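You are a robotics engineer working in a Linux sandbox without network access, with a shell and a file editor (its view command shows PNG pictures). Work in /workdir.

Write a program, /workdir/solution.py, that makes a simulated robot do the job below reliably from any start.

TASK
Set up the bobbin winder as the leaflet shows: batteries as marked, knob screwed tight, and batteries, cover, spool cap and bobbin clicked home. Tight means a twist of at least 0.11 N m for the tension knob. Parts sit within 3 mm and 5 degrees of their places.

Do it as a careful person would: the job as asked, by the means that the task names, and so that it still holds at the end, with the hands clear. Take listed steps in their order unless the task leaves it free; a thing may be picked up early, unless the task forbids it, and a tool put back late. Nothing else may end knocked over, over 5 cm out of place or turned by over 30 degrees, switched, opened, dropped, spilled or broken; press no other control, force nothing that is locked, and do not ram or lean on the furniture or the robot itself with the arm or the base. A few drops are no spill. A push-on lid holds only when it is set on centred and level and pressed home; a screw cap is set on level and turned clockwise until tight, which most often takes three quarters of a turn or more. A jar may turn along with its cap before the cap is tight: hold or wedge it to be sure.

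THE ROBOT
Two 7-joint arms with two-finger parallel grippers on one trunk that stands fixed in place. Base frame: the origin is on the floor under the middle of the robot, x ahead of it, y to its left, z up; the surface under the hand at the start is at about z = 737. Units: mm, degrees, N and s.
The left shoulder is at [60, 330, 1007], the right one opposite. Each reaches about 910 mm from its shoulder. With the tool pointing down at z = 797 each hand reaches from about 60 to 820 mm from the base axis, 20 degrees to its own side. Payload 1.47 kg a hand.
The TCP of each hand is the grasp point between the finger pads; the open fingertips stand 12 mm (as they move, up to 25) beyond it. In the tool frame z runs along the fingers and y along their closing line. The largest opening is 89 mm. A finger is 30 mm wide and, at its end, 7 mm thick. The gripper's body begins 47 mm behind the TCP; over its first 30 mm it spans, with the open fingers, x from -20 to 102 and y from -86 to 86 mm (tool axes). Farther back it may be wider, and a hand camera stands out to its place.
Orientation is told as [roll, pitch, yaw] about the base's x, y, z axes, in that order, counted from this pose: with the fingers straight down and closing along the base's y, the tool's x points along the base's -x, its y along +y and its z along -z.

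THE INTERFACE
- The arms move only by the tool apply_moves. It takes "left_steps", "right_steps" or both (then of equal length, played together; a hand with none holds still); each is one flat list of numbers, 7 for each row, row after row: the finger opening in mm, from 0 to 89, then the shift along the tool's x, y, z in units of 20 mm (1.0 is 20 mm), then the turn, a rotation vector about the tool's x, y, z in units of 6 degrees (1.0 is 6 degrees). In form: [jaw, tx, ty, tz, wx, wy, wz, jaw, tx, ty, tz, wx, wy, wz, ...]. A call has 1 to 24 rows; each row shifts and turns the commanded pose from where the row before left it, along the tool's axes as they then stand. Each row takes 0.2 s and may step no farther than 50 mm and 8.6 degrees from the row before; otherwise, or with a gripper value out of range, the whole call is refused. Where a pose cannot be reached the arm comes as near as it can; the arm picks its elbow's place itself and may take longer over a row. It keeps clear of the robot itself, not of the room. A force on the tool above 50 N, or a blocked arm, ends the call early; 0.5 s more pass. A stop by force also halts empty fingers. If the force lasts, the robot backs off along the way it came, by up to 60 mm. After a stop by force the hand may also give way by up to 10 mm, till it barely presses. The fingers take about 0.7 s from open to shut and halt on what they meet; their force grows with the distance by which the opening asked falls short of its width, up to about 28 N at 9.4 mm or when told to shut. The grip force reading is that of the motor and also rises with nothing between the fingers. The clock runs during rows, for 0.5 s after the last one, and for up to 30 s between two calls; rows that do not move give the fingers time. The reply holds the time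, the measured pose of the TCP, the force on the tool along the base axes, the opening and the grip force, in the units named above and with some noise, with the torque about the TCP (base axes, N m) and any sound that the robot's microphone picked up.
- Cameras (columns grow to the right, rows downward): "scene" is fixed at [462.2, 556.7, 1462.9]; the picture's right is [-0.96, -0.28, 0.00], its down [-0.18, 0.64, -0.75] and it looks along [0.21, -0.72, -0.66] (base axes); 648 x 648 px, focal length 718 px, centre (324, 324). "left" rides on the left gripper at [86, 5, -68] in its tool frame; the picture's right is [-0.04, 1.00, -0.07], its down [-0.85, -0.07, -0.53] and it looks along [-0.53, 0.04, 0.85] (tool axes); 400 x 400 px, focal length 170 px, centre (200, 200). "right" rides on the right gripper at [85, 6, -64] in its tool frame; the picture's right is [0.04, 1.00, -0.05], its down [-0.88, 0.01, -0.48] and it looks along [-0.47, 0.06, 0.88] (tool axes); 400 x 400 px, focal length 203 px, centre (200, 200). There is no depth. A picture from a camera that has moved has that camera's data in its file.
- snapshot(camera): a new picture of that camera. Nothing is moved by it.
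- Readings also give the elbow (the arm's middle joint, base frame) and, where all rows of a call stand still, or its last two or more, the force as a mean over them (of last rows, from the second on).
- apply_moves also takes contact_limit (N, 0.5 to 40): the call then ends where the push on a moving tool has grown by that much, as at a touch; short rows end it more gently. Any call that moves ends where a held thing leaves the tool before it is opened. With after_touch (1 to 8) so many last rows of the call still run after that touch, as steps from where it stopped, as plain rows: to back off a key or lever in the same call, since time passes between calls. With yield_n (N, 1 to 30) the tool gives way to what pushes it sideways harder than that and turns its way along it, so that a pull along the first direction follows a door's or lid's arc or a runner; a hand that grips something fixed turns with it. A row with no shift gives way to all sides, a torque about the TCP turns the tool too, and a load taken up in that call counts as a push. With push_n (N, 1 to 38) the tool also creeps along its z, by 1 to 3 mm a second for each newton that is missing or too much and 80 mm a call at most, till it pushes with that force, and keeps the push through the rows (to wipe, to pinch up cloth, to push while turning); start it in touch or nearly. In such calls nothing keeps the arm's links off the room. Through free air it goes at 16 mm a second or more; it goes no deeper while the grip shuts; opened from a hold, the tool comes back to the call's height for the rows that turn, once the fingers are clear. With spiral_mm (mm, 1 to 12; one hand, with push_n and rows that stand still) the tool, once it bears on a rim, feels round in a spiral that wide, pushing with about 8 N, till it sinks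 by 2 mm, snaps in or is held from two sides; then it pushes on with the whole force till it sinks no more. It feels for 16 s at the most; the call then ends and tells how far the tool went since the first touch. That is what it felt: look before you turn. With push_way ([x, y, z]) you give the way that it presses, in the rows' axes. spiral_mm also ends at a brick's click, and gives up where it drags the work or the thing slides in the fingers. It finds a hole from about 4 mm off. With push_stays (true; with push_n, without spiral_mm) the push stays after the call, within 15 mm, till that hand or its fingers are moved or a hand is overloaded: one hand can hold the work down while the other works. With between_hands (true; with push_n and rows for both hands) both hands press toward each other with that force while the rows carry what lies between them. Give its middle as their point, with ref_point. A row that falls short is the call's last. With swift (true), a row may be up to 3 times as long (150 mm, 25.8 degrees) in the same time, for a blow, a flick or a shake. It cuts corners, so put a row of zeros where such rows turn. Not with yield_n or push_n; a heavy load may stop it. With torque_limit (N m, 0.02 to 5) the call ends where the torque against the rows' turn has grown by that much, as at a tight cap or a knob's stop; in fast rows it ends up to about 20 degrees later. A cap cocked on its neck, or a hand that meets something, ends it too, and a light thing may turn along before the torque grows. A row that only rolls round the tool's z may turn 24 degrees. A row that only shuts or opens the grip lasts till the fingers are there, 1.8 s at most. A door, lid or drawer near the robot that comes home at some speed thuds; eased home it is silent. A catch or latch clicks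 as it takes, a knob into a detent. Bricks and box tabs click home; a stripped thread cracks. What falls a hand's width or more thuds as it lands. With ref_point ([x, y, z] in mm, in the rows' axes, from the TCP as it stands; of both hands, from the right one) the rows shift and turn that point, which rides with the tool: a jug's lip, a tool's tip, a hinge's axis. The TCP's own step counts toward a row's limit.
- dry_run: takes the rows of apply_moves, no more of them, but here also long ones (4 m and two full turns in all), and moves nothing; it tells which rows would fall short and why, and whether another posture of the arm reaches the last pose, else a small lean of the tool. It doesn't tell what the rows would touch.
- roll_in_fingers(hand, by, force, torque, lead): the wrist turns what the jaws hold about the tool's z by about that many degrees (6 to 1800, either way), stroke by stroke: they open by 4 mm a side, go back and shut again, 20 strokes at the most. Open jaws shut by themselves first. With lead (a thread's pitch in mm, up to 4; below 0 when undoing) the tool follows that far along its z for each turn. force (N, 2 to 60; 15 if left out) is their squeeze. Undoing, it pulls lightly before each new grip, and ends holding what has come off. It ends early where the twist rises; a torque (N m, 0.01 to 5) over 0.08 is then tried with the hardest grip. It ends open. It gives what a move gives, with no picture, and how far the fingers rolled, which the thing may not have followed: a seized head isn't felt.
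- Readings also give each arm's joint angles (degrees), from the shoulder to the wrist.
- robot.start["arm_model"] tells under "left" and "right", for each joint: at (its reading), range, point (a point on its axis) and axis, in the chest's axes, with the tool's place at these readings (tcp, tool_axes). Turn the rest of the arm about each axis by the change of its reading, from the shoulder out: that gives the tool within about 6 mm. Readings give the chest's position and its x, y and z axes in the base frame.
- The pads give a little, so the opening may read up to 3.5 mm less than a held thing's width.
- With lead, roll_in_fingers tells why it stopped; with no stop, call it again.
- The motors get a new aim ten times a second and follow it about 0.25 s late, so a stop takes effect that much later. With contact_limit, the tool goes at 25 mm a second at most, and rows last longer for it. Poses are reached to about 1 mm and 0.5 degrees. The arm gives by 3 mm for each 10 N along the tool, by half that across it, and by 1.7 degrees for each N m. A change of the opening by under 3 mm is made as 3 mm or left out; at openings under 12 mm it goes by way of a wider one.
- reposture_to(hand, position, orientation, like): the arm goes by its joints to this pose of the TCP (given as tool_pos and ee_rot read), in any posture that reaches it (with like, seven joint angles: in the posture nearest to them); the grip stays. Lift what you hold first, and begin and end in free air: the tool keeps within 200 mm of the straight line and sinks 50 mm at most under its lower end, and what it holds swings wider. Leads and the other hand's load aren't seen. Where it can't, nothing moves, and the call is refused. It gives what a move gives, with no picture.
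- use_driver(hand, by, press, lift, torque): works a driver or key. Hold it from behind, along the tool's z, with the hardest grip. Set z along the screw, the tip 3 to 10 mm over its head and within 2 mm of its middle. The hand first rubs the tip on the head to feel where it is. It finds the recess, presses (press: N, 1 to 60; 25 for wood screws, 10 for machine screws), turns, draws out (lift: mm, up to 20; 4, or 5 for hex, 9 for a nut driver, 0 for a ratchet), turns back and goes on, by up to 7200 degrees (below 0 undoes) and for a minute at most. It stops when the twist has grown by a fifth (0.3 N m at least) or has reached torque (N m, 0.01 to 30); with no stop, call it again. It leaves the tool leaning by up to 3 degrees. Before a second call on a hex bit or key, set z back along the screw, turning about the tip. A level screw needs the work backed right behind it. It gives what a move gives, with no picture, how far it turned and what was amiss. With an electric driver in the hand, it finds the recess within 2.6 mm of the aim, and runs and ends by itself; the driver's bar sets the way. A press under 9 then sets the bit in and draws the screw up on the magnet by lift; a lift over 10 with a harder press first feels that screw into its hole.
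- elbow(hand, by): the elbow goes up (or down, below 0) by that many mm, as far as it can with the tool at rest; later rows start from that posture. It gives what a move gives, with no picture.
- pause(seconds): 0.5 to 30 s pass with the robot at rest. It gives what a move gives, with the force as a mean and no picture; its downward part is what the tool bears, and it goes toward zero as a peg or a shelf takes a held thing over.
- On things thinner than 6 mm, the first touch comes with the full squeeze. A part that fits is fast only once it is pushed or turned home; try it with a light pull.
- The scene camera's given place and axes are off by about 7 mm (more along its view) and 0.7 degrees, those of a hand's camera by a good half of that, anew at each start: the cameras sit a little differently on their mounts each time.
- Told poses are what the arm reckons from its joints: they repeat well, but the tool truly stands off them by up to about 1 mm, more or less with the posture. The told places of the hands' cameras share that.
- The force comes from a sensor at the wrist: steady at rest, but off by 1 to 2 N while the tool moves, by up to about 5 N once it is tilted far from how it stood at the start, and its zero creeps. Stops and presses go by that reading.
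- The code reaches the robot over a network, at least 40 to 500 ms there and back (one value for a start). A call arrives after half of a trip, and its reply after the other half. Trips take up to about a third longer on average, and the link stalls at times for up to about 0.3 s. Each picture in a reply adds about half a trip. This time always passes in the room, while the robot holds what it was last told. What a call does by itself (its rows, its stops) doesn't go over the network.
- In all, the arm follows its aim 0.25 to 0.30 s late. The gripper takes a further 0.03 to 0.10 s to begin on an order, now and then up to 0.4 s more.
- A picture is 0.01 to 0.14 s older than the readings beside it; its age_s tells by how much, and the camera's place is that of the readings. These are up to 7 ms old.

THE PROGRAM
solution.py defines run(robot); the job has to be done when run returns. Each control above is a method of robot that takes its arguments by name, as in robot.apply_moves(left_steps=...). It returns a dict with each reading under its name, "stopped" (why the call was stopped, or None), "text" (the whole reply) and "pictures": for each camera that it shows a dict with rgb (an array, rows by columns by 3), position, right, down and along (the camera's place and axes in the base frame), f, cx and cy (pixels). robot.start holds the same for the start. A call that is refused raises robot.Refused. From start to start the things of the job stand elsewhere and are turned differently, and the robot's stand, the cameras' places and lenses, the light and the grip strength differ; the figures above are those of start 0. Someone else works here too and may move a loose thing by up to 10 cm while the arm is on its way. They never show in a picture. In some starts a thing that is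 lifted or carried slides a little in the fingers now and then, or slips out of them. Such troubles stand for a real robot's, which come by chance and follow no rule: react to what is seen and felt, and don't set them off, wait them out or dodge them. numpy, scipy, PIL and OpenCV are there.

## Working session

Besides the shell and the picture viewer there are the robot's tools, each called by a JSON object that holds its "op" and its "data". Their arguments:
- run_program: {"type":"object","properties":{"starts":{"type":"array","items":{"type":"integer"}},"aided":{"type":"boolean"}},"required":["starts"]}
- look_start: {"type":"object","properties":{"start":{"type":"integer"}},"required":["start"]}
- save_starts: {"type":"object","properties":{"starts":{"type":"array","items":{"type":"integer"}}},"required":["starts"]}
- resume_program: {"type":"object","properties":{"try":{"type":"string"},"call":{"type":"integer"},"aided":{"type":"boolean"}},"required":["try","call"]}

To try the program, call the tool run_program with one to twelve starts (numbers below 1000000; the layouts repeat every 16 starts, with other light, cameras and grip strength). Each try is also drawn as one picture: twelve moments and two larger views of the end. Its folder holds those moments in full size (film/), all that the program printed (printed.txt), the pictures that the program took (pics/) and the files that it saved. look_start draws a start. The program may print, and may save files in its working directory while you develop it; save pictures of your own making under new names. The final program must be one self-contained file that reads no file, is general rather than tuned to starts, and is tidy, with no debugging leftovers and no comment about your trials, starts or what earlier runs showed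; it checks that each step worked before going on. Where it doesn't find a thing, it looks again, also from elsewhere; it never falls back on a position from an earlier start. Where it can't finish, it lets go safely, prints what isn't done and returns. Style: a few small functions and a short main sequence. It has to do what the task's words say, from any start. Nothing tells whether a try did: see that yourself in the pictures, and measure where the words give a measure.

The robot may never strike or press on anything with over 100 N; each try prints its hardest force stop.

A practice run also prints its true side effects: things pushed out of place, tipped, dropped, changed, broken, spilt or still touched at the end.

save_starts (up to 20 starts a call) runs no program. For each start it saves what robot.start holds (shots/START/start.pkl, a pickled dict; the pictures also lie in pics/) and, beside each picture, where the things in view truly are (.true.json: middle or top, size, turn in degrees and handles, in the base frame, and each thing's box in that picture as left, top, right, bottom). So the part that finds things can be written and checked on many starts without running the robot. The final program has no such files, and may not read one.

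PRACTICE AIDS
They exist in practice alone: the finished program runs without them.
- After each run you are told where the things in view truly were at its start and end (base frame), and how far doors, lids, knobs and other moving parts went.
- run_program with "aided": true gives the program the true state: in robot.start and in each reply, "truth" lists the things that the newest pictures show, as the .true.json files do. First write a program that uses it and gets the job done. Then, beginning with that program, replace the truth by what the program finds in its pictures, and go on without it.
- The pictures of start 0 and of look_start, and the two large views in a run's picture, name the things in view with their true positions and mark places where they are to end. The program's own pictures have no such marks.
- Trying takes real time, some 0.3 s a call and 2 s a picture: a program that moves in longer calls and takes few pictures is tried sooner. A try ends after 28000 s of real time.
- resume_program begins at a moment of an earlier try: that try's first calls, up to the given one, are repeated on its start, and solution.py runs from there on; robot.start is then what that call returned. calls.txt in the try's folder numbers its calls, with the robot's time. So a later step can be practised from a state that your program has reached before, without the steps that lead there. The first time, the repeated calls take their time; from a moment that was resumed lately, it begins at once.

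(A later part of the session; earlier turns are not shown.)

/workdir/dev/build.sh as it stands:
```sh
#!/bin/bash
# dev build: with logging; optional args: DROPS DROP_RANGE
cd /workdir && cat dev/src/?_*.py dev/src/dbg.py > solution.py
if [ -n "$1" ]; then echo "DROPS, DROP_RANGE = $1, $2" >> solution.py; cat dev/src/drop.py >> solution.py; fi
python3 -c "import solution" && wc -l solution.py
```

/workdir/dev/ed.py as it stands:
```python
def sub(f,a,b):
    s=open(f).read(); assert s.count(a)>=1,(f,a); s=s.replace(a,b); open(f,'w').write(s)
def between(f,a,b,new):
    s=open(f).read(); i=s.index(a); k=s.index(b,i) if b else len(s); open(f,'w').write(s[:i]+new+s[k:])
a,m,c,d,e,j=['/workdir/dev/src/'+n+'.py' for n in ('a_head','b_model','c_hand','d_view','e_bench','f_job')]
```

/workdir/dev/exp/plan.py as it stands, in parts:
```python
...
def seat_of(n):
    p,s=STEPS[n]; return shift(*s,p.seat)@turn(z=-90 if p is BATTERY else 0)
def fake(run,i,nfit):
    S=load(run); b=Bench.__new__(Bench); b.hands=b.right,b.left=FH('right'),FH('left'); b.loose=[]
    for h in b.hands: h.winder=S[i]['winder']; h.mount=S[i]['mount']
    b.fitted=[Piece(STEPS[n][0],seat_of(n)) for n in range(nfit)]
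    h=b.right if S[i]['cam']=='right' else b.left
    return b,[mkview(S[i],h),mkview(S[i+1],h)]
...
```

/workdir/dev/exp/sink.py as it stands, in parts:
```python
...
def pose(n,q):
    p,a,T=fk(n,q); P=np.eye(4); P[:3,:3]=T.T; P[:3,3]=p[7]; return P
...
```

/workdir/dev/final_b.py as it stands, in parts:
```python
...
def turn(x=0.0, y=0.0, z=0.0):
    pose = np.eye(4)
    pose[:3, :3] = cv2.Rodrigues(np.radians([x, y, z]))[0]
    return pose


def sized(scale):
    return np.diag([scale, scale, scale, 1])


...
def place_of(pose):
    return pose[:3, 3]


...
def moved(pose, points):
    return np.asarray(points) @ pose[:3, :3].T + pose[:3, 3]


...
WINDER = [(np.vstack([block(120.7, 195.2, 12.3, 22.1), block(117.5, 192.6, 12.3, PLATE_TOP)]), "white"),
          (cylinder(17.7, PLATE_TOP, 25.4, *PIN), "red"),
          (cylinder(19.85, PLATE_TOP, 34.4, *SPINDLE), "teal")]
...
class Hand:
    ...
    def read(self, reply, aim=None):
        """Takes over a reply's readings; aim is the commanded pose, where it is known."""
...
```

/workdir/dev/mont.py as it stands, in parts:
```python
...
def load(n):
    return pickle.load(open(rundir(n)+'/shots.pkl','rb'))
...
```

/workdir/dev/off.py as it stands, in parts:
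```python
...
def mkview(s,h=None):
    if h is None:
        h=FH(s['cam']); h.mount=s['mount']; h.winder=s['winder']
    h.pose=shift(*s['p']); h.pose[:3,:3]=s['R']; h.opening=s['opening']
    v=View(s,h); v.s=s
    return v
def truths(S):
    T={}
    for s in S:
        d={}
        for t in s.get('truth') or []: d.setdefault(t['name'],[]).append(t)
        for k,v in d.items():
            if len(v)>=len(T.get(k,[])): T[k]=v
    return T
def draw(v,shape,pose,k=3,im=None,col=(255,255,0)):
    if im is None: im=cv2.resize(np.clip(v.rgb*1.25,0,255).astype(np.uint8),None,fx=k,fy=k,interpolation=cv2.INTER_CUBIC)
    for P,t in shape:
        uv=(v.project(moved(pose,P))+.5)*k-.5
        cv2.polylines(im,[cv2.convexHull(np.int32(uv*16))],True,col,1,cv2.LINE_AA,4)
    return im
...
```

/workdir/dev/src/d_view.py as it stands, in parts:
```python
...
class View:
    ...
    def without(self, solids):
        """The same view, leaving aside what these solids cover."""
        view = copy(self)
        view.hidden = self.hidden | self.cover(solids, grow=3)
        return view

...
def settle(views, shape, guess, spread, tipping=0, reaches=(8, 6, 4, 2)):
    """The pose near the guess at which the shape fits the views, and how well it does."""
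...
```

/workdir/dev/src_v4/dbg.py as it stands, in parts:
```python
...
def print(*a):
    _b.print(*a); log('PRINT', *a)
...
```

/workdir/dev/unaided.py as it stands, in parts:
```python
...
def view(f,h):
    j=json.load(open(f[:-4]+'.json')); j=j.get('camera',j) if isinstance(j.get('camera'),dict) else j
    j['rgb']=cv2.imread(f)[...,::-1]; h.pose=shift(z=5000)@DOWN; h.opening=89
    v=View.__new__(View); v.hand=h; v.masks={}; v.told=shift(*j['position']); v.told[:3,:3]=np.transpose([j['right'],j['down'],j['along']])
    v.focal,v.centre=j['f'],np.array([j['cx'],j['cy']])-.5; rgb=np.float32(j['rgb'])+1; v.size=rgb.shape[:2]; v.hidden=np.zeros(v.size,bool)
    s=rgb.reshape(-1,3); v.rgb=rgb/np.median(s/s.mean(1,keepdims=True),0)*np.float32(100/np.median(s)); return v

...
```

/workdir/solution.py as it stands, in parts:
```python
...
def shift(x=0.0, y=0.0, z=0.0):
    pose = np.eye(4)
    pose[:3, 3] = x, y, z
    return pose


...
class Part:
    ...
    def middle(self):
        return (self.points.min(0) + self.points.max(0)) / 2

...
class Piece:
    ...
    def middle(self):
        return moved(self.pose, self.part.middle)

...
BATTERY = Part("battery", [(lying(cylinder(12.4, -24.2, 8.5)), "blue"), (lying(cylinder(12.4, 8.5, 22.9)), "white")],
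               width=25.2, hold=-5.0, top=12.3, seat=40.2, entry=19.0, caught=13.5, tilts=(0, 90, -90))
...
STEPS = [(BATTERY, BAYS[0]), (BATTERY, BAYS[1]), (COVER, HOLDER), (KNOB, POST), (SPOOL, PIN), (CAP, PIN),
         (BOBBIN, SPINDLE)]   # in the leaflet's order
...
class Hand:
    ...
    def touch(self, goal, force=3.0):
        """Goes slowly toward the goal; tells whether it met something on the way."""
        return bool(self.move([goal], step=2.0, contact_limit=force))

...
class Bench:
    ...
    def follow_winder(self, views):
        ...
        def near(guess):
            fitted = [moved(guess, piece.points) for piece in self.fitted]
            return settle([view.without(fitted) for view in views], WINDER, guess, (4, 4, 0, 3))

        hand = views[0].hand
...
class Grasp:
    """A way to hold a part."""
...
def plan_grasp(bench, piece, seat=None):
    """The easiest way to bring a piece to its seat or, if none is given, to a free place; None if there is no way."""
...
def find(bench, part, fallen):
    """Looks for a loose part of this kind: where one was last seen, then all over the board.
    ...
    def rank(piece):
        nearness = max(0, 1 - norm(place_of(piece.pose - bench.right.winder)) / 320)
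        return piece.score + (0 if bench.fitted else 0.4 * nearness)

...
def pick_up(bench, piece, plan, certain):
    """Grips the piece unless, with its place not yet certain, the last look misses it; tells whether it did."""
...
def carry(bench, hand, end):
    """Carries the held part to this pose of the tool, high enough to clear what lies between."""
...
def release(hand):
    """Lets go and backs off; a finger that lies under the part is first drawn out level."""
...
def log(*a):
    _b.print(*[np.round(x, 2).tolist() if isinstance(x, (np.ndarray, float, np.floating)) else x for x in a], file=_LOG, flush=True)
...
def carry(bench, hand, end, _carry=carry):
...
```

{"op": "run_program", "data": {"starts": [64,65,66,67,68,69], "aided": true}}

```text
start 64: the program ran to its end; ended at 1216 s after 644 calls; force stops 0; side effects: none; picture: runs/032_start64/film.png
truly, at the start (base frame, mm): large thread spool middle [736.0, -309.0, 773.0], turned -158.0 degrees; battery middle [735.0, 109.0, 758.0], turned 171.0 degrees; battery middle [736.0, 170.0, 758.0], turned -176.0 degrees; battery cover middle [846.0, 117.0, 763.0], turned 104.0 degrees; tension knob middle [655.0, -282.0, 755.0], turned 18.0 degrees; spool cap middle [726.0, -362.0, 754.0], turned 96.0 degrees; large bobbin middle [612.0, -336.0, 751.0], turned -119.0 degrees; orange thread reel middle [612.0, 661.0, 754.0], turned -99.0 degrees; case middle [821.0, 652.0, 761.0], turned -99.0 degrees
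truly, at the end (base frame, mm): large thread spool middle [669.0, -14.0, 798.0], turned -22.0 degrees; battery cover middle [719.0, -91.0, 786.0], turned 81.0 degrees; tension knob middle [656.0, -78.0, 789.0], turned -8.0 degrees; spool cap middle [669.0, -14.0, 834.0], turned 121.0 degrees; large bobbin middle [649.0, -143.0, 790.0], turned -88.0 degrees; bobbin winder middle [688.0, -86.0, 791.0], turned -99.0 degrees; green-edged project board middle [708.0, -90.0, 743.0], turned -99.0 degrees; orange thread reel middle [612.0, 661.0, 754.0], turned -99.0 degrees
Trouble with the battery: stopped in row 5 (left hand): the held thing left the tool
Trouble with the battery: stopped in row 6 (left hand): the held thing left the tool
Trouble with the battery: dropped
Trouble with the cover: dropped
Trouble with the tension knob: dropped
Trouble with the spool: dropped
Trouble with the spool cap: dropped
Trouble with the bobbin: dropped

start 65: the program ran to its end; ended at 1418 s after 753 calls; force stops 0; side effects: none; picture: runs/032_start65/film.png
truly, at the start (base frame, mm): large thread spool middle [734.0, -202.0, 773.0], turned 47.0 degrees; battery middle [629.0, 186.0, 759.0], turned 3.0 degrees; battery middle [625.0, 269.0, 759.0], turned 3.0 degrees; battery cover middle [716.0, 242.0, 763.0], turned 23.0 degrees; tension knob middle [636.0, -267.0, 755.0], turned -127.0 degrees; spool cap middle [716.0, -271.0, 755.0], turned 65.0 degrees; large bobbin middle [611.0, -202.0, 752.0], turned -126.0 degrees; orange thread reel middle [386.0, 704.0, 757.0], turned -87.0 degrees; case middle [593.0, 739.0, 766.0], turned -87.0 degrees; bobbin winder middle [620.0, -11.0, 791.0], turned -87.0 degrees
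truly, at the end (base frame, mm): large thread spool middle [586.0, 54.0, 798.0], turned 34.0 degrees; battery cover middle [650.0, -10.0, 786.0], turned -87.0 degrees; tension knob middle [587.0, -10.0, 789.0], turned 88.0 degrees; spool cap middle [586.0, 54.0, 833.0], turned 91.0 degrees; large bobbin middle [594.0, -74.0, 790.0], turned -173.0 degrees; bobbin winder middle [620.0, -11.0, 791.0], turned -87.0 degrees; green-edged project board middle [639.0, -10.0, 744.0], turned -87.0 degrees; orange thread reel middle [386.0, 704.0, 757.0], turned -87.0 degrees; pattern binder middle [878.0, -498.0, 908.0], turned -79.0 degrees
Trouble with the battery: dropped
Trouble with the battery: dropped
Trouble with the battery: stopped in row 10 (left hand): the held thing left the tool
Trouble with the cover: dropped
Trouble with the tension knob: dropped
Trouble with the spool: dropped
Trouble with the spool cap: dropped
Trouble with the bobbin: dropped

start 66: the program ran to its end; ended at 1325 s after 667 calls; force stops 0; side effects: none; picture: runs/032_start66/film.png
truly, at the start (base frame, mm): large thread spool middle [701.0, -297.0, 767.0], turned -165.0 degrees; battery middle [664.0, 100.0, 752.0], turned 176.0 degrees; battery middle [670.0, 184.0, 752.0], turned 176.0 degrees; battery cover middle [762.0, 142.0, 757.0], turned -109.0 degrees; tension knob middle [613.0, -259.0, 748.0], turned 86.0 degrees; spool cap middle [691.0, -355.0, 748.0], turned 162.0 degrees; large bobbin middle [603.0, -377.0, 745.0], turned -108.0 degrees; bobbin winder middle [632.0, -94.0, 787.0], turned -94.0 degrees; green-edged project board middle [651.0, -95.0, 736.0], turned -94.0 degrees
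truly, at the end (base frame, mm): large thread spool middle [604.0, -21.0, 794.0], turned 133.0 degrees; battery cover middle [665.0, -96.0, 782.0], turned -94.0 degrees; tension knob middle [597.0, -89.0, 785.0], turned 37.0 degrees; spool cap middle [604.0, -20.0, 832.0], turned -162.0 degrees; large bobbin middle [597.0, -158.0, 786.0], turned -106.0 degrees; bobbin winder middle [632.0, -94.0, 787.0], turned -94.0 degrees; green-edged project board middle [652.0, -95.0, 736.0], turned -94.0 degrees
Trouble with the battery: dropped
Trouble with the battery: dropped
Trouble with the cover: dropped
Trouble with the tension knob: dropped
Trouble with the spool: dropped
Trouble with the spool cap: dropped
Trouble with the bobbin: dropped

start 67: the program ran to its end; ended at 1740 s after 911 calls; force stops 0; side effects: none; picture: runs/032_start67/film.png
truly, at the start (base frame, mm): large thread spool middle [747.0, -170.0, 780.0], turned 9.0 degrees; battery middle [641.0, 229.0, 765.0], turned -174.0 degrees; battery middle [633.0, 313.0, 765.0], turned 6.0 degrees; battery cover middle [747.0, 274.0, 769.0], turned -68.0 degrees; tension knob middle [662.0, -159.0, 761.0], turned -59.0 degrees; spool cap middle [757.0, -244.0, 761.0], turned 87.0 degrees; large bobbin middle [650.0, -227.0, 758.0], turned 72.0 degrees; orange thread reel middle [372.0, 732.0, 761.0], turned -84.0 degrees; case middle [577.0, 777.0, 771.0], turned -84.0 degrees; bobbin winder middle [642.0, 30.0, 799.0], turned -84.0 degrees
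truly, at the end (base frame, mm): large thread spool middle [604.0, 97.0, 806.0], turned 67.0 degrees; battery cover middle [674.0, 33.0, 794.0], turned -84.0 degrees; tension knob middle [608.0, 30.0, 797.0], turned 86.0 degrees; bobbin winder middle [642.0, 30.0, 799.0], turned -84.0 degrees; green-edged project board middle [661.0, 32.0, 749.0], turned -84.0 degrees
Trouble with the battery: dropped
Trouble with the battery: dropped
Trouble with the cover: stopped in row 5 (left hand): the held thing left the tool
Trouble with the tension knob: dropped
Trouble with the tension knob: stopped in row 10 (left hand): the held thing left the tool
Trouble with the tension knob: stopped in row 8 (left hand): the held thing left the tool
Trouble with the spool: dropped
Trouble with the spool cap: dropped
Trouble with the bobbin: dropped

start 68: the program ran to its end; ended at 1689 s after 807 calls; force stops 0; side effects: none; picture: runs/032_start68/film.png
truly, at the start (base frame, mm): large thread spool middle [743.0, -180.0, 766.0], turned 168.0 degrees; battery middle [702.0, 223.0, 752.0], turned 175.0 degrees; battery middle [709.0, 306.0, 752.0], turned -5.0 degrees; battery cover middle [803.0, 251.0, 756.0], turned 12.0 degrees; tension knob middle [640.0, -157.0, 749.0], turned -26.0 degrees; spool cap middle [723.0, -231.0, 748.0], turned 100.0 degrees; large bobbin middle [608.0, -206.0, 745.0], turned -135.0 degrees; orange thread reel middle [534.0, 772.0, 749.0], turned -95.0 degrees; case middle [743.0, 778.0, 757.0], turned -95.0 degrees; bobbin winder middle [664.0, 32.0, 783.0], turned -95.0 degrees
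truly, at the end (base frame, mm): large thread spool middle [644.0, 108.0, 790.0], turned -52.0 degrees; battery cover middle [692.0, 36.0, 779.0], turned -99.0 degrees; tension knob middle [632.0, 48.0, 781.0], turned 12.0 degrees; spool cap middle [643.0, 109.0, 823.0], turned 123.0 degrees; bobbin winder middle [663.0, 41.0, 783.0], turned -99.0 degrees; pattern binder middle [847.0, -510.0, 890.0], turned -105.0 degrees; green-edged project board middle [684.0, 30.0, 737.0], turned -95.0 degrees
Trouble with the battery: dropped
Trouble with the battery: dropped
Trouble with the battery: stopped in row 6 (left hand): the held thing left the tool
Trouble with the cover: dropped
Trouble with the cover: the cover does not go on
Trouble with the tension knob: dropped
Trouble with the spool: dropped
Trouble with the spool: stopped in row 9 (right hand): the held thing left the tool
Trouble with the spool cap: dropped
Trouble with the bobbin: dropped

start 69: the program ran to its end; ended at 1378 s after 711 calls; force stops 0; side effects: none; picture: runs/032_start69/film.png
truly, at the start (base frame, mm): large thread spool middle [760.0, -229.0, 783.0], turned -113.0 degrees; battery middle [755.0, 165.0, 768.0], turned 172.0 degrees; battery middle [767.0, 249.0, 768.0], turned -8.0 degrees; battery cover middle [869.0, 185.0, 773.0], turned -80.0 degrees; tension knob middle [661.0, -207.0, 764.0], turned 58.0 degrees; spool cap middle [766.0, -302.0, 764.0], turned 76.0 degrees; large bobbin middle [639.0, -282.0, 761.0], turned -62.0 degrees; orange thread reel middle [611.0, 717.0, 764.0], turned -98.0 degrees; bobbin winder middle [708.0, -28.0, 803.0], turned -98.0 degrees; green-edged project board middle [728.0, -31.0, 752.0], turned -98.0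 degrees
truly, at the end (base frame, mm): large thread spool middle [686.0, 47.0, 810.0], turned 93.0 degrees; battery cover middle [742.0, -33.0, 798.0], turned 82.0 degrees; tension knob middle [675.0, -21.0, 801.0], turned 31.0 degrees; spool cap middle [687.0, 47.0, 848.0], turned 94.0 degrees; large bobbin middle [670.0, -90.0, 802.0], turned -51.0 degrees; bobbin winder middle [709.0, -29.0, 803.0], turned -98.0 degrees
Trouble with the battery: dropped
Trouble with the battery: dropped
Trouble with the cover: dropped
Trouble with the tension knob: dropped
Trouble with the spool: dropped
Trouble with the spool cap: dropped
Trouble with the bobbin: dropped
```

```bash
cd /workdir; python3 dev/summ.py 32 68 | grep -E 'cove|batt' | sed 's/PRINT Trouble with the//g' | cut -c1-420; dev/build.sh && sed -i 's/0.4 \* nearness/0.4 * (0.5 - nearness)/' solution.py && cat >> solution.py <<'EOF'
del STEPS[2:]
EOF
```

```text
  batt L7 <drop 0.25 [24, 148, 73]> < battery: dropped> @[24,146,13]t21 L8 t7.9 d7.8 *snap p0.9 
  batt L6 <drop 0.61 [27, 132, 81]> < battery: dropped> @[31,-27,40]t14 L10 < battery: row 6 (left > @[31,-27,40]t14 L19 t8.8 d7.1 *snap p1.3 
  cove L6 <drop 0.33 [94, 166, 85]> < cover: dropped> @[94,166,17]t0 <hollow 0.98 0.97> <hollow 0.88 0.94> L5 t15.6 S[-2.5,0.7,15.8] d15.5 t19.5 S[-0.9,-1.2,16.1] d15.5 t21.6 S[-1.6,6.7,14.9] d14.8 < cover: the cover does> <set down [-50, 170, 0] [-6, -8, -35]> @[-58,156,17]t0 <hollow 0.97 0.43> <hollow 0.93 0.94> L4 t1.4 d1.2 *snap p-0.4 
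1305 solution.py
```

{"op": "resume_program", "data": {"try": "030_start53411", "call": 94, "aided": true}}

```text
start 53411: the program ran to its end; ended at 402 s after 178 calls; force stops 0; side effects: none; picture: runs/033_start53411/film.png
truly, at the start (base frame, mm): large thread spool middle [747.0, -170.0, 780.0], turned 9.0 degrees; battery middle [641.0, 229.0, 765.0], turned -174.0 degrees; battery middle [633.0, 313.0, 765.0], turned 6.0 degrees; battery cover middle [747.0, 274.0, 769.0], turned -68.0 degrees; tension knob middle [662.0, -159.0, 761.0], turned -59.0 degrees; spool cap middle [757.0, -244.0, 761.0], turned 87.0 degrees; large bobbin middle [650.0, -227.0, 758.0], turned 72.0 degrees; bobbin winder middle [642.0, 30.0, 799.0], turned -84.0 degrees; green-edged project board middle [660.0, 32.0, 749.0], turned -84.0 degrees
truly, at the end (base frame, mm): large thread spool middle [747.0, -170.0, 780.0], turned 9.0 degrees; battery middle [671.0, 60.0, 793.0], turned -84.0 degrees; battery middle [676.0, 6.0, 793.0], turned -84.0 degrees; battery cover middle [747.0, 274.0, 769.0], turned -68.0 degrees; tension knob middle [662.0, -159.0, 761.0], turned -59.0 degrees; spool cap middle [757.0, -244.0, 761.0], turned 87.0 degrees; large bobbin middle [650.0, -227.0, 758.0], turned 72.0 degrees; bobbin winder middle [642.0, 30.0, 799.0], turned -84.0 degrees; green-edged project board middle [660.0, 32.0, 749.0], turned -84.0 degrees
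```

```bash
cd /workdir && python3 dev/summ.py 33
```

```text
start53411 | batt L10 h0.17 T[1.5,-28.8,0.1] L5 t8.2 d7.5 *snap p0.6 | batt L6 t8.8 d7.7 *snap p0.1 cpu 6.38
```

```bash
cd /workdir && dev/build.sh && cat >> solution.py <<'EOF'
def fit_part(bench, goal, _fit=fit_part):
    global fitting_grasps, rough_grasps
    if goal.part is not BATTERY: return
    if not bench.fitted:
        a = find(bench, BATTERY, False); b = [p for p in bench.loose if p.part is BATTERY and p is not a][0]
        f, r = fitting_grasps, rough_grasps
        fitting_grasps = lambda *k: []
        rough_grasps = lambda *k: [Grasp(g.drawback, g.width, g.jaw, g.poses[2:]) for g in r(*k) if g.width > 42]
        plan = plan_grasp(bench, a); fitting_grasps, rough_grasps = f, r
        if pick_up(bench, a, plan, False):
            h = plan.hand; side = np.sign(h.pose[1, 3] - a.middle[1]); across = b.pose[:3, 1] * np.sign(b.pose[1, 1])
            end = shift(*(b.middle - a.middle + side * 26 * across)) @ h.pose
            carry(bench, h, shift(z=30) @ end); h.touch(end); release(h); log('NOTE staged')
    _fit(bench, goal)
EOF
```

```text
1305 solution.py
```

{"op": "run_program", "data": {"starts": [1003,1005,1009,1011], "aided": true}}

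```text
start 1003: the program ran to its end; ended at 698 s after 380 calls; force stops 0; side effects: none; picture: runs/034_start1003/film.png
truly, at the start (base frame, mm): large thread spool middle [730.0, -153.0, 768.0], turned -126.0 degrees; battery middle [643.0, 232.0, 753.0], turned -175.0 degrees; battery middle [636.0, 318.0, 753.0], turned -175.0 degrees; battery cover middle [737.0, 278.0, 758.0], turned -171.0 degrees; tension knob middle [620.0, -160.0, 750.0], turned -84.0 degrees; spool cap middle [764.0, -217.0, 749.0], turned 139.0 degrees; large bobbin middle [627.0, -239.0, 746.0], turned -154.0 degrees; orange thread reel middle [384.0, 734.0, 750.0], turned -85.0 degrees; case middle [590.0, 776.0, 758.0], turned -85.0 degrees
truly, at the end (base frame, mm): large thread spool middle [730.0, -153.0, 768.0], turned -126.0 degrees; battery middle [571.0, 284.0, 753.0], turned -176.0 degrees; battery middle [636.0, 318.0, 753.0], turned -175.0 degrees; battery cover middle [741.0, 278.0, 758.0], turned -172.0 degrees; tension knob middle [620.0, -160.0, 750.0], turned -84.0 degrees; spool cap middle [764.0, -217.0, 749.0], turned 139.0 degrees; large bobbin middle [627.0, -239.0, 746.0], turned -154.0 degrees; bobbin winder middle [640.0, 27.0, 788.0], turned -85.0 degrees; green-edged project board middle [659.0, 29.0, 738.0], turned -85.0 degrees
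Trouble with the battery: the winder is no longer to be seen
Trouble with the battery: the winder is no longer to be seen
Trouble with the battery: the winder is no longer to be seen
Trouble with the battery: the winder is no longer to be seen
Trouble with the battery: the winder is no longer to be seen
Trouble with the battery: the winder is no longer to be seen
Trouble with the battery: the winder is no longer to be seen
Trouble with the battery: the winder is no longer to be seen
Trouble with the battery: the winder is no longer to be seen
Not fitted: battery, battery, cover, tension knob, spool, spool cap, bobbin; the battery cannot be fitted

start 1005: the program ran to its end; ended at 328 s after 197 calls; force stops 0; side effects: none; picture: runs/034_start1005/film.png
truly, at the start (base frame, mm): large thread spool middle [684.0, -242.0, 769.0], turned -154.0 degrees; battery middle [631.0, 168.0, 754.0], turned -1.0 degrees; battery middle [618.0, 256.0, 754.0], turned 175.0 degrees; battery cover middle [737.0, 185.0, 759.0], turned 132.0 degrees; tension knob middle [567.0, -235.0, 750.0], turned -74.0 degrees; spool cap middle [696.0, -350.0, 750.0], turned -62.0 degrees; large bobbin middle [592.0, -287.0, 747.0], turned -135.0 degrees; bobbin winder middle [607.0, -37.0, 788.0], turned -91.0 degrees; green-edged project board middle [627.0, -37.0, 739.0], turned -91.0 degrees
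truly, at the end (base frame, mm): large thread spool middle [684.0, -242.0, 769.0], turned -154.0 degrees; battery middle [640.0, -10.0, 782.0], turned -92.0 degrees; battery middle [638.0, -65.0, 782.0], turned -91.0 degrees; battery cover middle [737.0, 185.0, 759.0], turned 132.0 degrees; tension knob middle [567.0, -235.0, 750.0], turned -74.0 degrees; spool cap middle [696.0, -350.0, 750.0], turned -62.0 degrees; large bobbin middle [592.0, -287.0, 747.0], turned -135.0 degrees; bobbin winder middle [607.0, -36.0, 788.0], turned -91.0 degrees; green-edged project board middle [627.0, -37.0, 739.0], turned -91.0 degrees

start 1009: the program ran to its end; ended at 442 s after 270 calls; force stops 0; side effects: none; picture: runs/034_start1009/film.png
truly, at the start (base frame, mm): large thread spool middle [734.0, -202.0, 773.0], turned 47.0 degrees; battery middle [629.0, 186.0, 759.0], turned 3.0 degrees; battery middle [625.0, 269.0, 759.0], turned 3.0 degrees; battery cover middle [716.0, 242.0, 763.0], turned 23.0 degrees; tension knob middle [636.0, -267.0, 755.0], turned -127.0 degrees; spool cap middle [716.0, -271.0, 755.0], turned 65.0 degrees; large bobbin middle [611.0, -202.0, 752.0], turned -126.0 degrees; bobbin winder middle [620.0, -11.0, 791.0], turned -87.0 degrees; green-edged project board middle [638.0, -10.0, 744.0], turned -87.0 degrees; pattern binder middle [878.0, -498.0, 908.0], turned -79.0 degrees
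truly, at the end (base frame, mm): battery middle [652.0, -35.0, 786.0], turned -88.0 degrees; battery middle [649.0, 18.0, 786.0], turned -87.0 degrees; battery cover middle [717.0, 242.0, 763.0], turned 23.0 degrees; tension knob middle [636.0, -267.0, 755.0], turned -127.0 degrees; large bobbin middle [611.0, -202.0, 752.0], turned -126.0 degrees; bobbin winder middle [620.0, -10.0, 791.0], turned -87.0 degrees; green-edged project board middle [639.0, -10.0, 744.0], turned -87.0 degrees; pattern binder middle [878.0, -498.0, 908.0], turned -79.0 degrees
Trouble with the battery: something is in the way of the battery
Trouble with the battery: something is in the way of the battery
Trouble with the battery: something is in the way of the battery

start 1011: the program ran to its end; ended at 401 s after 206 calls; force stops 0; side effects: none; picture: runs/034_start1011/film.png
truly, at the start (base frame, mm): large thread spool middle [747.0, -170.0, 780.0], turned 9.0 degrees; battery middle [641.0, 229.0, 765.0], turned -174.0 degrees; battery middle [633.0, 313.0, 765.0], turned 6.0 degrees; battery cover middle [747.0, 274.0, 769.0], turned -68.0 degrees; tension knob middle [662.0, -159.0, 761.0], turned -59.0 degrees; spool cap middle [757.0, -244.0, 761.0], turned 87.0 degrees; large bobbin middle [650.0, -227.0, 758.0], turned 72.0 degrees; orange thread reel middle [372.0, 732.0, 761.0], turned -84.0 degrees; case middle [577.0, 777.0, 771.0], turned -84.0 degrees; bobbin winder middle [642.0, 30.0, 799.0], turned -84.0 degrees; green-edged project board middle [660.0, 32.0, 749.0], turned -84.0 degrees
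truly, at the end (base frame, mm): large thread spool middle [747.0, -170.0, 780.0], turned 9.0 degrees; battery middle [671.0, 60.0, 793.0], turned -84.0 degrees; battery middle [677.0, 5.0, 793.0], turned -84.0 degrees; battery cover middle [747.0, 274.0, 769.0], turned -68.0 degrees; tension knob middle [662.0, -159.0, 761.0], turned -59.0 degrees; spool cap middle [757.0, -244.0, 761.0], turned 87.0 degrees; large bobbin middle [650.0, -227.0, 758.0], turned 72.0 degrees; bobbin winder middle [642.0, 30.0, 799.0], turned -84.0 degrees; green-edged project board middle [660.0, 32.0, 749.0], turned -84.0 degrees
```

```bash
cd /workdir && python3 dev/summ.py 34; for s in 1003 1005 1009 1011; do grep -A40 'NOTE staged' runs/034_start$s/log.txt | grep -m1 '^loose' | grep -o "('attery[^)]*)" | tr '\n' ' '; echo; done; python3 dev/final.py
```

```text
start1003 | batt <staged> L6 w0.32 <PRINT Trouble with the battery: the winder i> <set down [-51, 250, 12] [-0, -0, 4]> @[-46,254,13]t124 L5 w0.41 <PRINT Trouble with the battery: the winder i> <set down [-51, 250, 12] [-0, 0, 4]> @[-46,254,13]t124 L5 w0.38 <PRINT Trouble with the battery: the winder i> <set down [-51, 250, 12] [-0, 0, 4]> @[-46,254,13]t124 L5 w0.32 <PRINT Trouble with the battery: the winder i> <set down [-51, 250, 12] [-0, 0, 4]> @[-47,255,13]t124 L5 w0.28 <PRINT Trouble with the battery: the winder i> <set down [-51, 250, 12] [-0, 0, 4]> @[-46,254,13]t124 L5 w0.42 <PRINT Trouble with the battery: the winder i> <set down [-51, 250, 12] [-0, 0, 4]> @[-46,254,13]t124 L5 w0.26 <PRINT Trouble with the battery: the winder i> <set down [-51, 250, 12] [-0, 0, 4]> @[-47,254,13]t124 L5 w0.29 <PRINT Trouble with the battery: the winder i> <set down [-51, 250, 12] [-0, 0, 4]> @[-45,254,13]t124 L5 w0.42 <PRINT Trouble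 with the battery: the winder i> <PRINT Not fitted: battery, battery, cover, t> <set down [-51, 250, 12] [-0, 0, 4]> cpu 98.2
start1005 | batt <staged> L8 <set down [-49, 210, 12] [-0, -0, 58]> L5 t8.4 d7.5 *snap p0.9 | batt L5 t8.6 d7.5 *snap p0.8 | cove | knob | spoo | cap | bobb cpu 15.21
start1009 | batt <staged> L15 h0.53 <set down [-49, 210, 12] [-0, -0, 63]> L19 <PRINT Trouble with the battery: something is> @[-48,211,12]t11 L21 <PRINT Trouble with the battery: something is> @[-48,211,12]t11 L19 <PRINT Trouble with the battery: something is> @[-48,211,12]t11 L19 t8.1 d6.5 *snap p0.4 | batt L6 t8.3 d7.5 *snap p1.3 | cove | knob | spoo | cap | bobb cpu 42.97
start1011 | batt <staged> L9 <set down [30, 169, 12] [-0, -0, 36]> L5 h0.56 t6.9 d5.9 *snap p-0.2 | batt L6 t9.3 d8.6 *snap p-0.3 | cove | knob | spoo | cap | bobb cpu 15.0
('attery', 636, 317, 0, 0.83) ('attery', 640, 263, 0, 0.81) 
('attery', 618, 255, 0, 0.72) ('attery', 622, 284, 0, 0.7) 
('attery', 626, 245, 0, 0.62) ('attery', 625, 269, 0, 0.6) 
('attery', 634, 313, 0, 0.66) ('attery', 636, 288, 0, 0.62) 
unused {'__init__', '_', 'run'}
1219 lines
```

```bash
cd /workdir; grep -E 'shot.*set_on' runs/034_start1003/log.txt | head -2; grep -B12 -m1 'something is' runs/034_start1009/log.txt | grep -vE '^TRUE' | cut -c1-210 | tail -9; cat > /tmp/t7.py <<'EOF'
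import sys,re; sys.path.insert(0,'/workdir/dev/exp')
from plan import *
ims=[]
S=load('34:1003'); ids=[i for i,s in enumerate(S) if s['tag'].startswith('set_on')][:2]
for i in ids:
    v=mkview(S[i]); pose,sh=settle([v],WINDER,v.hand.winder,(4,4,0,3)); print(i,sh,place_of(pose-v.hand.winder))
    ims.append(cv2.resize(draw(v,WINDER,v.hand.winder),(420,420),interpolation=cv2.INTER_AREA))
S=load('34:1009'); i=[i for i,s in enumerate(S) if s['tag'].startswith('pick_up')][2]
ims.append(cv2.resize(draw(mkview(S[i-1]),[],None),(420,420),interpolation=cv2.INTER_AREA))
cv2.imwrite('/workdir/pics/v.png',np.hstack(ims)[...,::-1])
EOF
python3 /tmp/t7.py
```

```text
#96 shot 19 left set_on<fit_part
#130 shot 25 left set_on<fit_part
loose ('cover', 716, 241, 0, 0.86) ('attery', 562, 192, 0, 0.7) ('attery', 578, 222, 0, 0.68) ('n knob', 641, -253, 90, 0.67) ('spool', 731, -197, 0, 0.58) ('n knob', 653, 219, 90, 0.56) ('bobbin', 611, -200, 0
plan left 18.89 [552.69, 189.58, 782.13, 3.25, -24.6, -30.54] 0 0.7 True
#109 t170.8 l apply1  [497.7, 204.0, 919.6] [20.8, 14.1, -138.0] F [0.5, 0.4, -1.2] M [-0.05, -0.04, -0.01] jaw 40.0 0.0 q [-28, -16, 46, 147, 28, 21, 34]
#110 t172.8 l repos0  [534.0, 187.1, 919.3] [-15.7, 19.3, 146.7] F [-0.1, -0.1, -1.4] M [0.04, -0.15, 0.04] jaw 40.0 0.1 q [26, -3, -8, 137, -25, 26, 9]
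#111 t174.4 l apply5  [534.0, 187.3, 822.9] [-16.0, 19.4, 146.8] F [0.1, 0.3, -1.5] M [0.0, -0.12, 0.01] jaw 40.0 0.0 q [26, 10, -11, 139, -44, 11, 27]
#112 shot 21 left pick_up<fetch
hover [0.67, -0.44, -0.0] 0.7
#113 t179.7 l apply24 {'contact_limit': 5} [551.4, 189.2, 786.5] [-16.1, 19.3, 146.8] F [-0.5, 0.0, -1.1] M [0.04, -0.15, 0.03] jaw 40.0 0.0 q [28, 18, -15, 134, -49, 6, 32] stopped in row 23 (left hand): the f
PRINT Trouble with the battery: something is in the way of the battery
19 0.3273809523809524 [-1.66 -0.28  0.  ]
25 0.39457831325301207 [-2.41  1.36  0.  ]
```

View /workdir/pics/v.png

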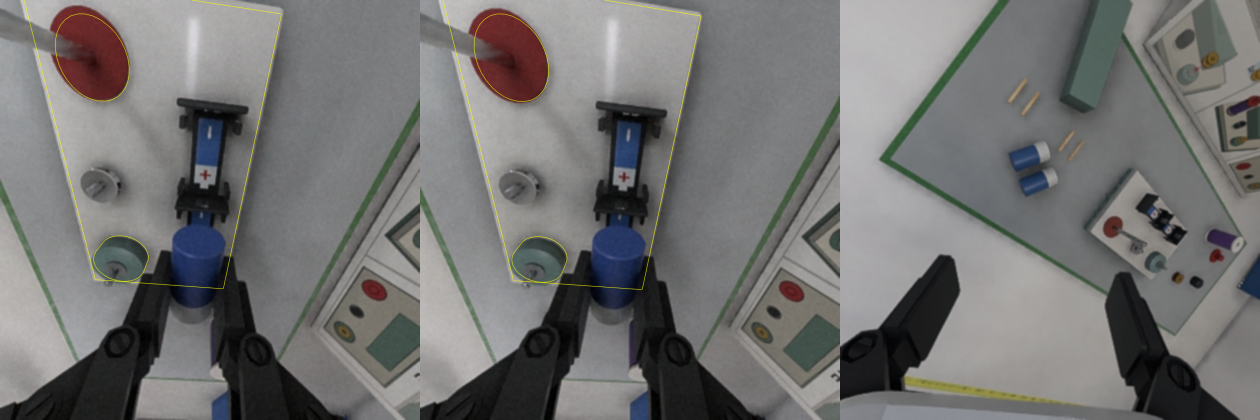

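```bash
cd /workdir && grep -E '^(measure|touched)' runs/034_start1003/log.txt | cut -c1-150; grep -m1 '^TRUE' runs/034_start1003/log.txt | grep -o 'winder true.*'; cat > /tmp/t8.py <<'EOF'
import sys,re; sys.path.insert(0,'/workdir/dev/exp')
from plan import *
S=load('34:1003'); print(truths(S)['bobbin winder'][0]['size'], truths(S)['bobbin winder'][0]['foot_top_z'])
R=[]
for d in sorted(glob.glob('/workdir/runs/03[24]_*')+glob.glob('/workdir/runs/02[35]_*')+glob.glob('/workdir/runs/019_*')):
    r,s=int(d.split('/')[-1][:3]),int(d.split('start')[-1]); S=load(f'{r}:{s}'); log=open(d+'/log.txt').read()
    for n,part in enumerate(log.split('=====')[1:]):
        for i in [int(x) for x in re.findall(r'shot (\d+) \w+ set_on',part)][:3]:
            b,V=fake(f'{r}:{s}',min(i,len(S)-2),n) if 0 else (None,None)
            v=mkview(S[i]); W=v.hand.winder; T=[t for t in S[i]['truth'] if t['name']=='bobbin winder']
            if not T: continue
            v=v.without([moved(W@seat_of(k),STEPS[k][0].points) for k in range(n)]+[moved(W@seat_of(n)@shift(z=STEPS[n][0].entry+14),STEPS[n][0].points)])
            Tw=shift(*T[0]['centre'][:2],T[0]['foot_top_z'][0])@turn(z=T[0]['yaw']+90)@sized(T[0]['size'][0]/200)
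            row=[r,s,n]
            for spread,tip in (((4,4,0,3),0),((4,4,1,3),0),((4,4,1,3),.3)):
                p,sh=settle([v],WINDER,W,spread,tip); row+=[sh,norm(place_of((p-Tw)@seat_of(n))[:2])]
            R.append(row+[p[2,3]-W[2,3],norm(place_of((W-Tw)@seat_of(n))[:2])])
R=np.array(R); print(len(R)); print(R[np.argsort(R[:,3])[:9]]); print(np.percentile(R[:,3:],(5,50,90,99),axis=0))
EOF
python3 /tmp/t8.py
```

```text
measure [639.86, 26.56, 741.33] 4.24 205.16 [0.25, -0.57, 9.95, 0.4, -0.02, -0.22] 0.93
touched -0.31 [640.09, -4.29, 789.71, -0.0, -0.0, 49.24]
measure [639.94, 26.59, 741.02] 4.28 205.54 [0.28, -0.71, 9.74, 0.37, -0.02, -0.25] 0.93
measure [638.59, 26.67, 742.21] 4.2 207.07 [3.22, -1.12, 6.22, 0.45, -0.14, 0.01] 0.96
touched -2.02 [638.79, -4.46, 790.82, -0.0, 0.0, -25.8]
measure [639.05, 26.45, 740.23] 4.08 209.91 [3.1, -2.15, 4.4, 0.3, -0.11, 0.12] 0.96
winder true-est [0.95, 0.55, -0.23] 0.92
[206.0, 130.0, 95.0] [740.0, 835.0]
167
[[  34.   1003.      0.      0.32    3.49    0.78    1.03    0.78    0.85    2.96    1.7 ]
 [  34.   1003.      0.      0.38    3.49    0.75    1.04    0.79    0.82    2.91    0.71]
 [  34.   1003.      0.      0.41    3.56    0.77    1.1     0.78    0.82    2.86    0.96]
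 [  23.     57.      0.      0.45    1.44    0.76    1.17    0.77    1.33    1.73    1.  ]
 [  19.     32.      0.      0.51    0.99    0.78    1.6     0.83    1.66   -1.88    1.49]
 [  25.     61.      1.      0.53    2.25    0.84    1.13    0.84    1.03   -1.73    0.17]
 [  32.     67.      3.      0.54    0.53    0.9     0.87    0.9     0.92    1.28    1.22]
 [  32.     69.      0.      0.54    1.98    0.78    1.74    0.8     1.81   -1.75    0.27]
 [  32.     69.      1.      0.55    1.57    0.91    0.6     0.91    0.68   -1.99    0.21]]
[[ 0.56  0.18  0.78  0.21  0.81  0.24 -1.71  0.21]
 [ 0.93  0.94  0.96  0.86  0.96  0.85 -0.18  0.87]
 [ 0.99  1.78  0.99  1.56  0.99  1.58  1.2   1.44]
 [ 1.    3.49  1.    2.04  1.    2.07  2.88  2.28]]
```

```bash
cd /workdir/dev && cat > /tmp/e6.py <<'EOF'
from ed import *
sub(e,'''            return settle([view.without(fitted) for view in views], WINDER, guess, (4, 4, 0, 3))
''','''            pose, share = settle([view.without(fitted) for view in views], WINDER, guess, (4, 4, 1, 3))
            return shift(z=hand.level - pose[2, 3]) @ pose, share   # its height is better known by touch
''')
EOF
PYTHONPATH=. python3 /tmp/e6.py && cd .. && python3 dev/final.py && python3 -c "import solution" && cp solution.py dev/final_c.py && tail -22 solution.py
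```

```text
unused {'__init__', 'run', '_'}
1220 lines
        except Failed as error:
            print(f"Trouble with the {goal.part.name}: {str(error).split(';')[0]}")
    raise Failed(f"the {goal.part.name} cannot be fitted")


def withdraw(bench):
    """Sets down whatever is still held and takes both hands clear."""
    try:
        recover(bench)
        bench.use(None)
    except Failed as error:
        print(f"The hands cannot be taken clear: {error}")


def run(robot):
    bench = Bench(robot)
    try:
        for goal in survey(bench):
            fit_part(bench, goal)
    except Failed as error:
        print(f"Not fitted: {', '.join(part.name for part, _ in STEPS[len(bench.fitted):])}; {error}")
    withdraw(bench)
```

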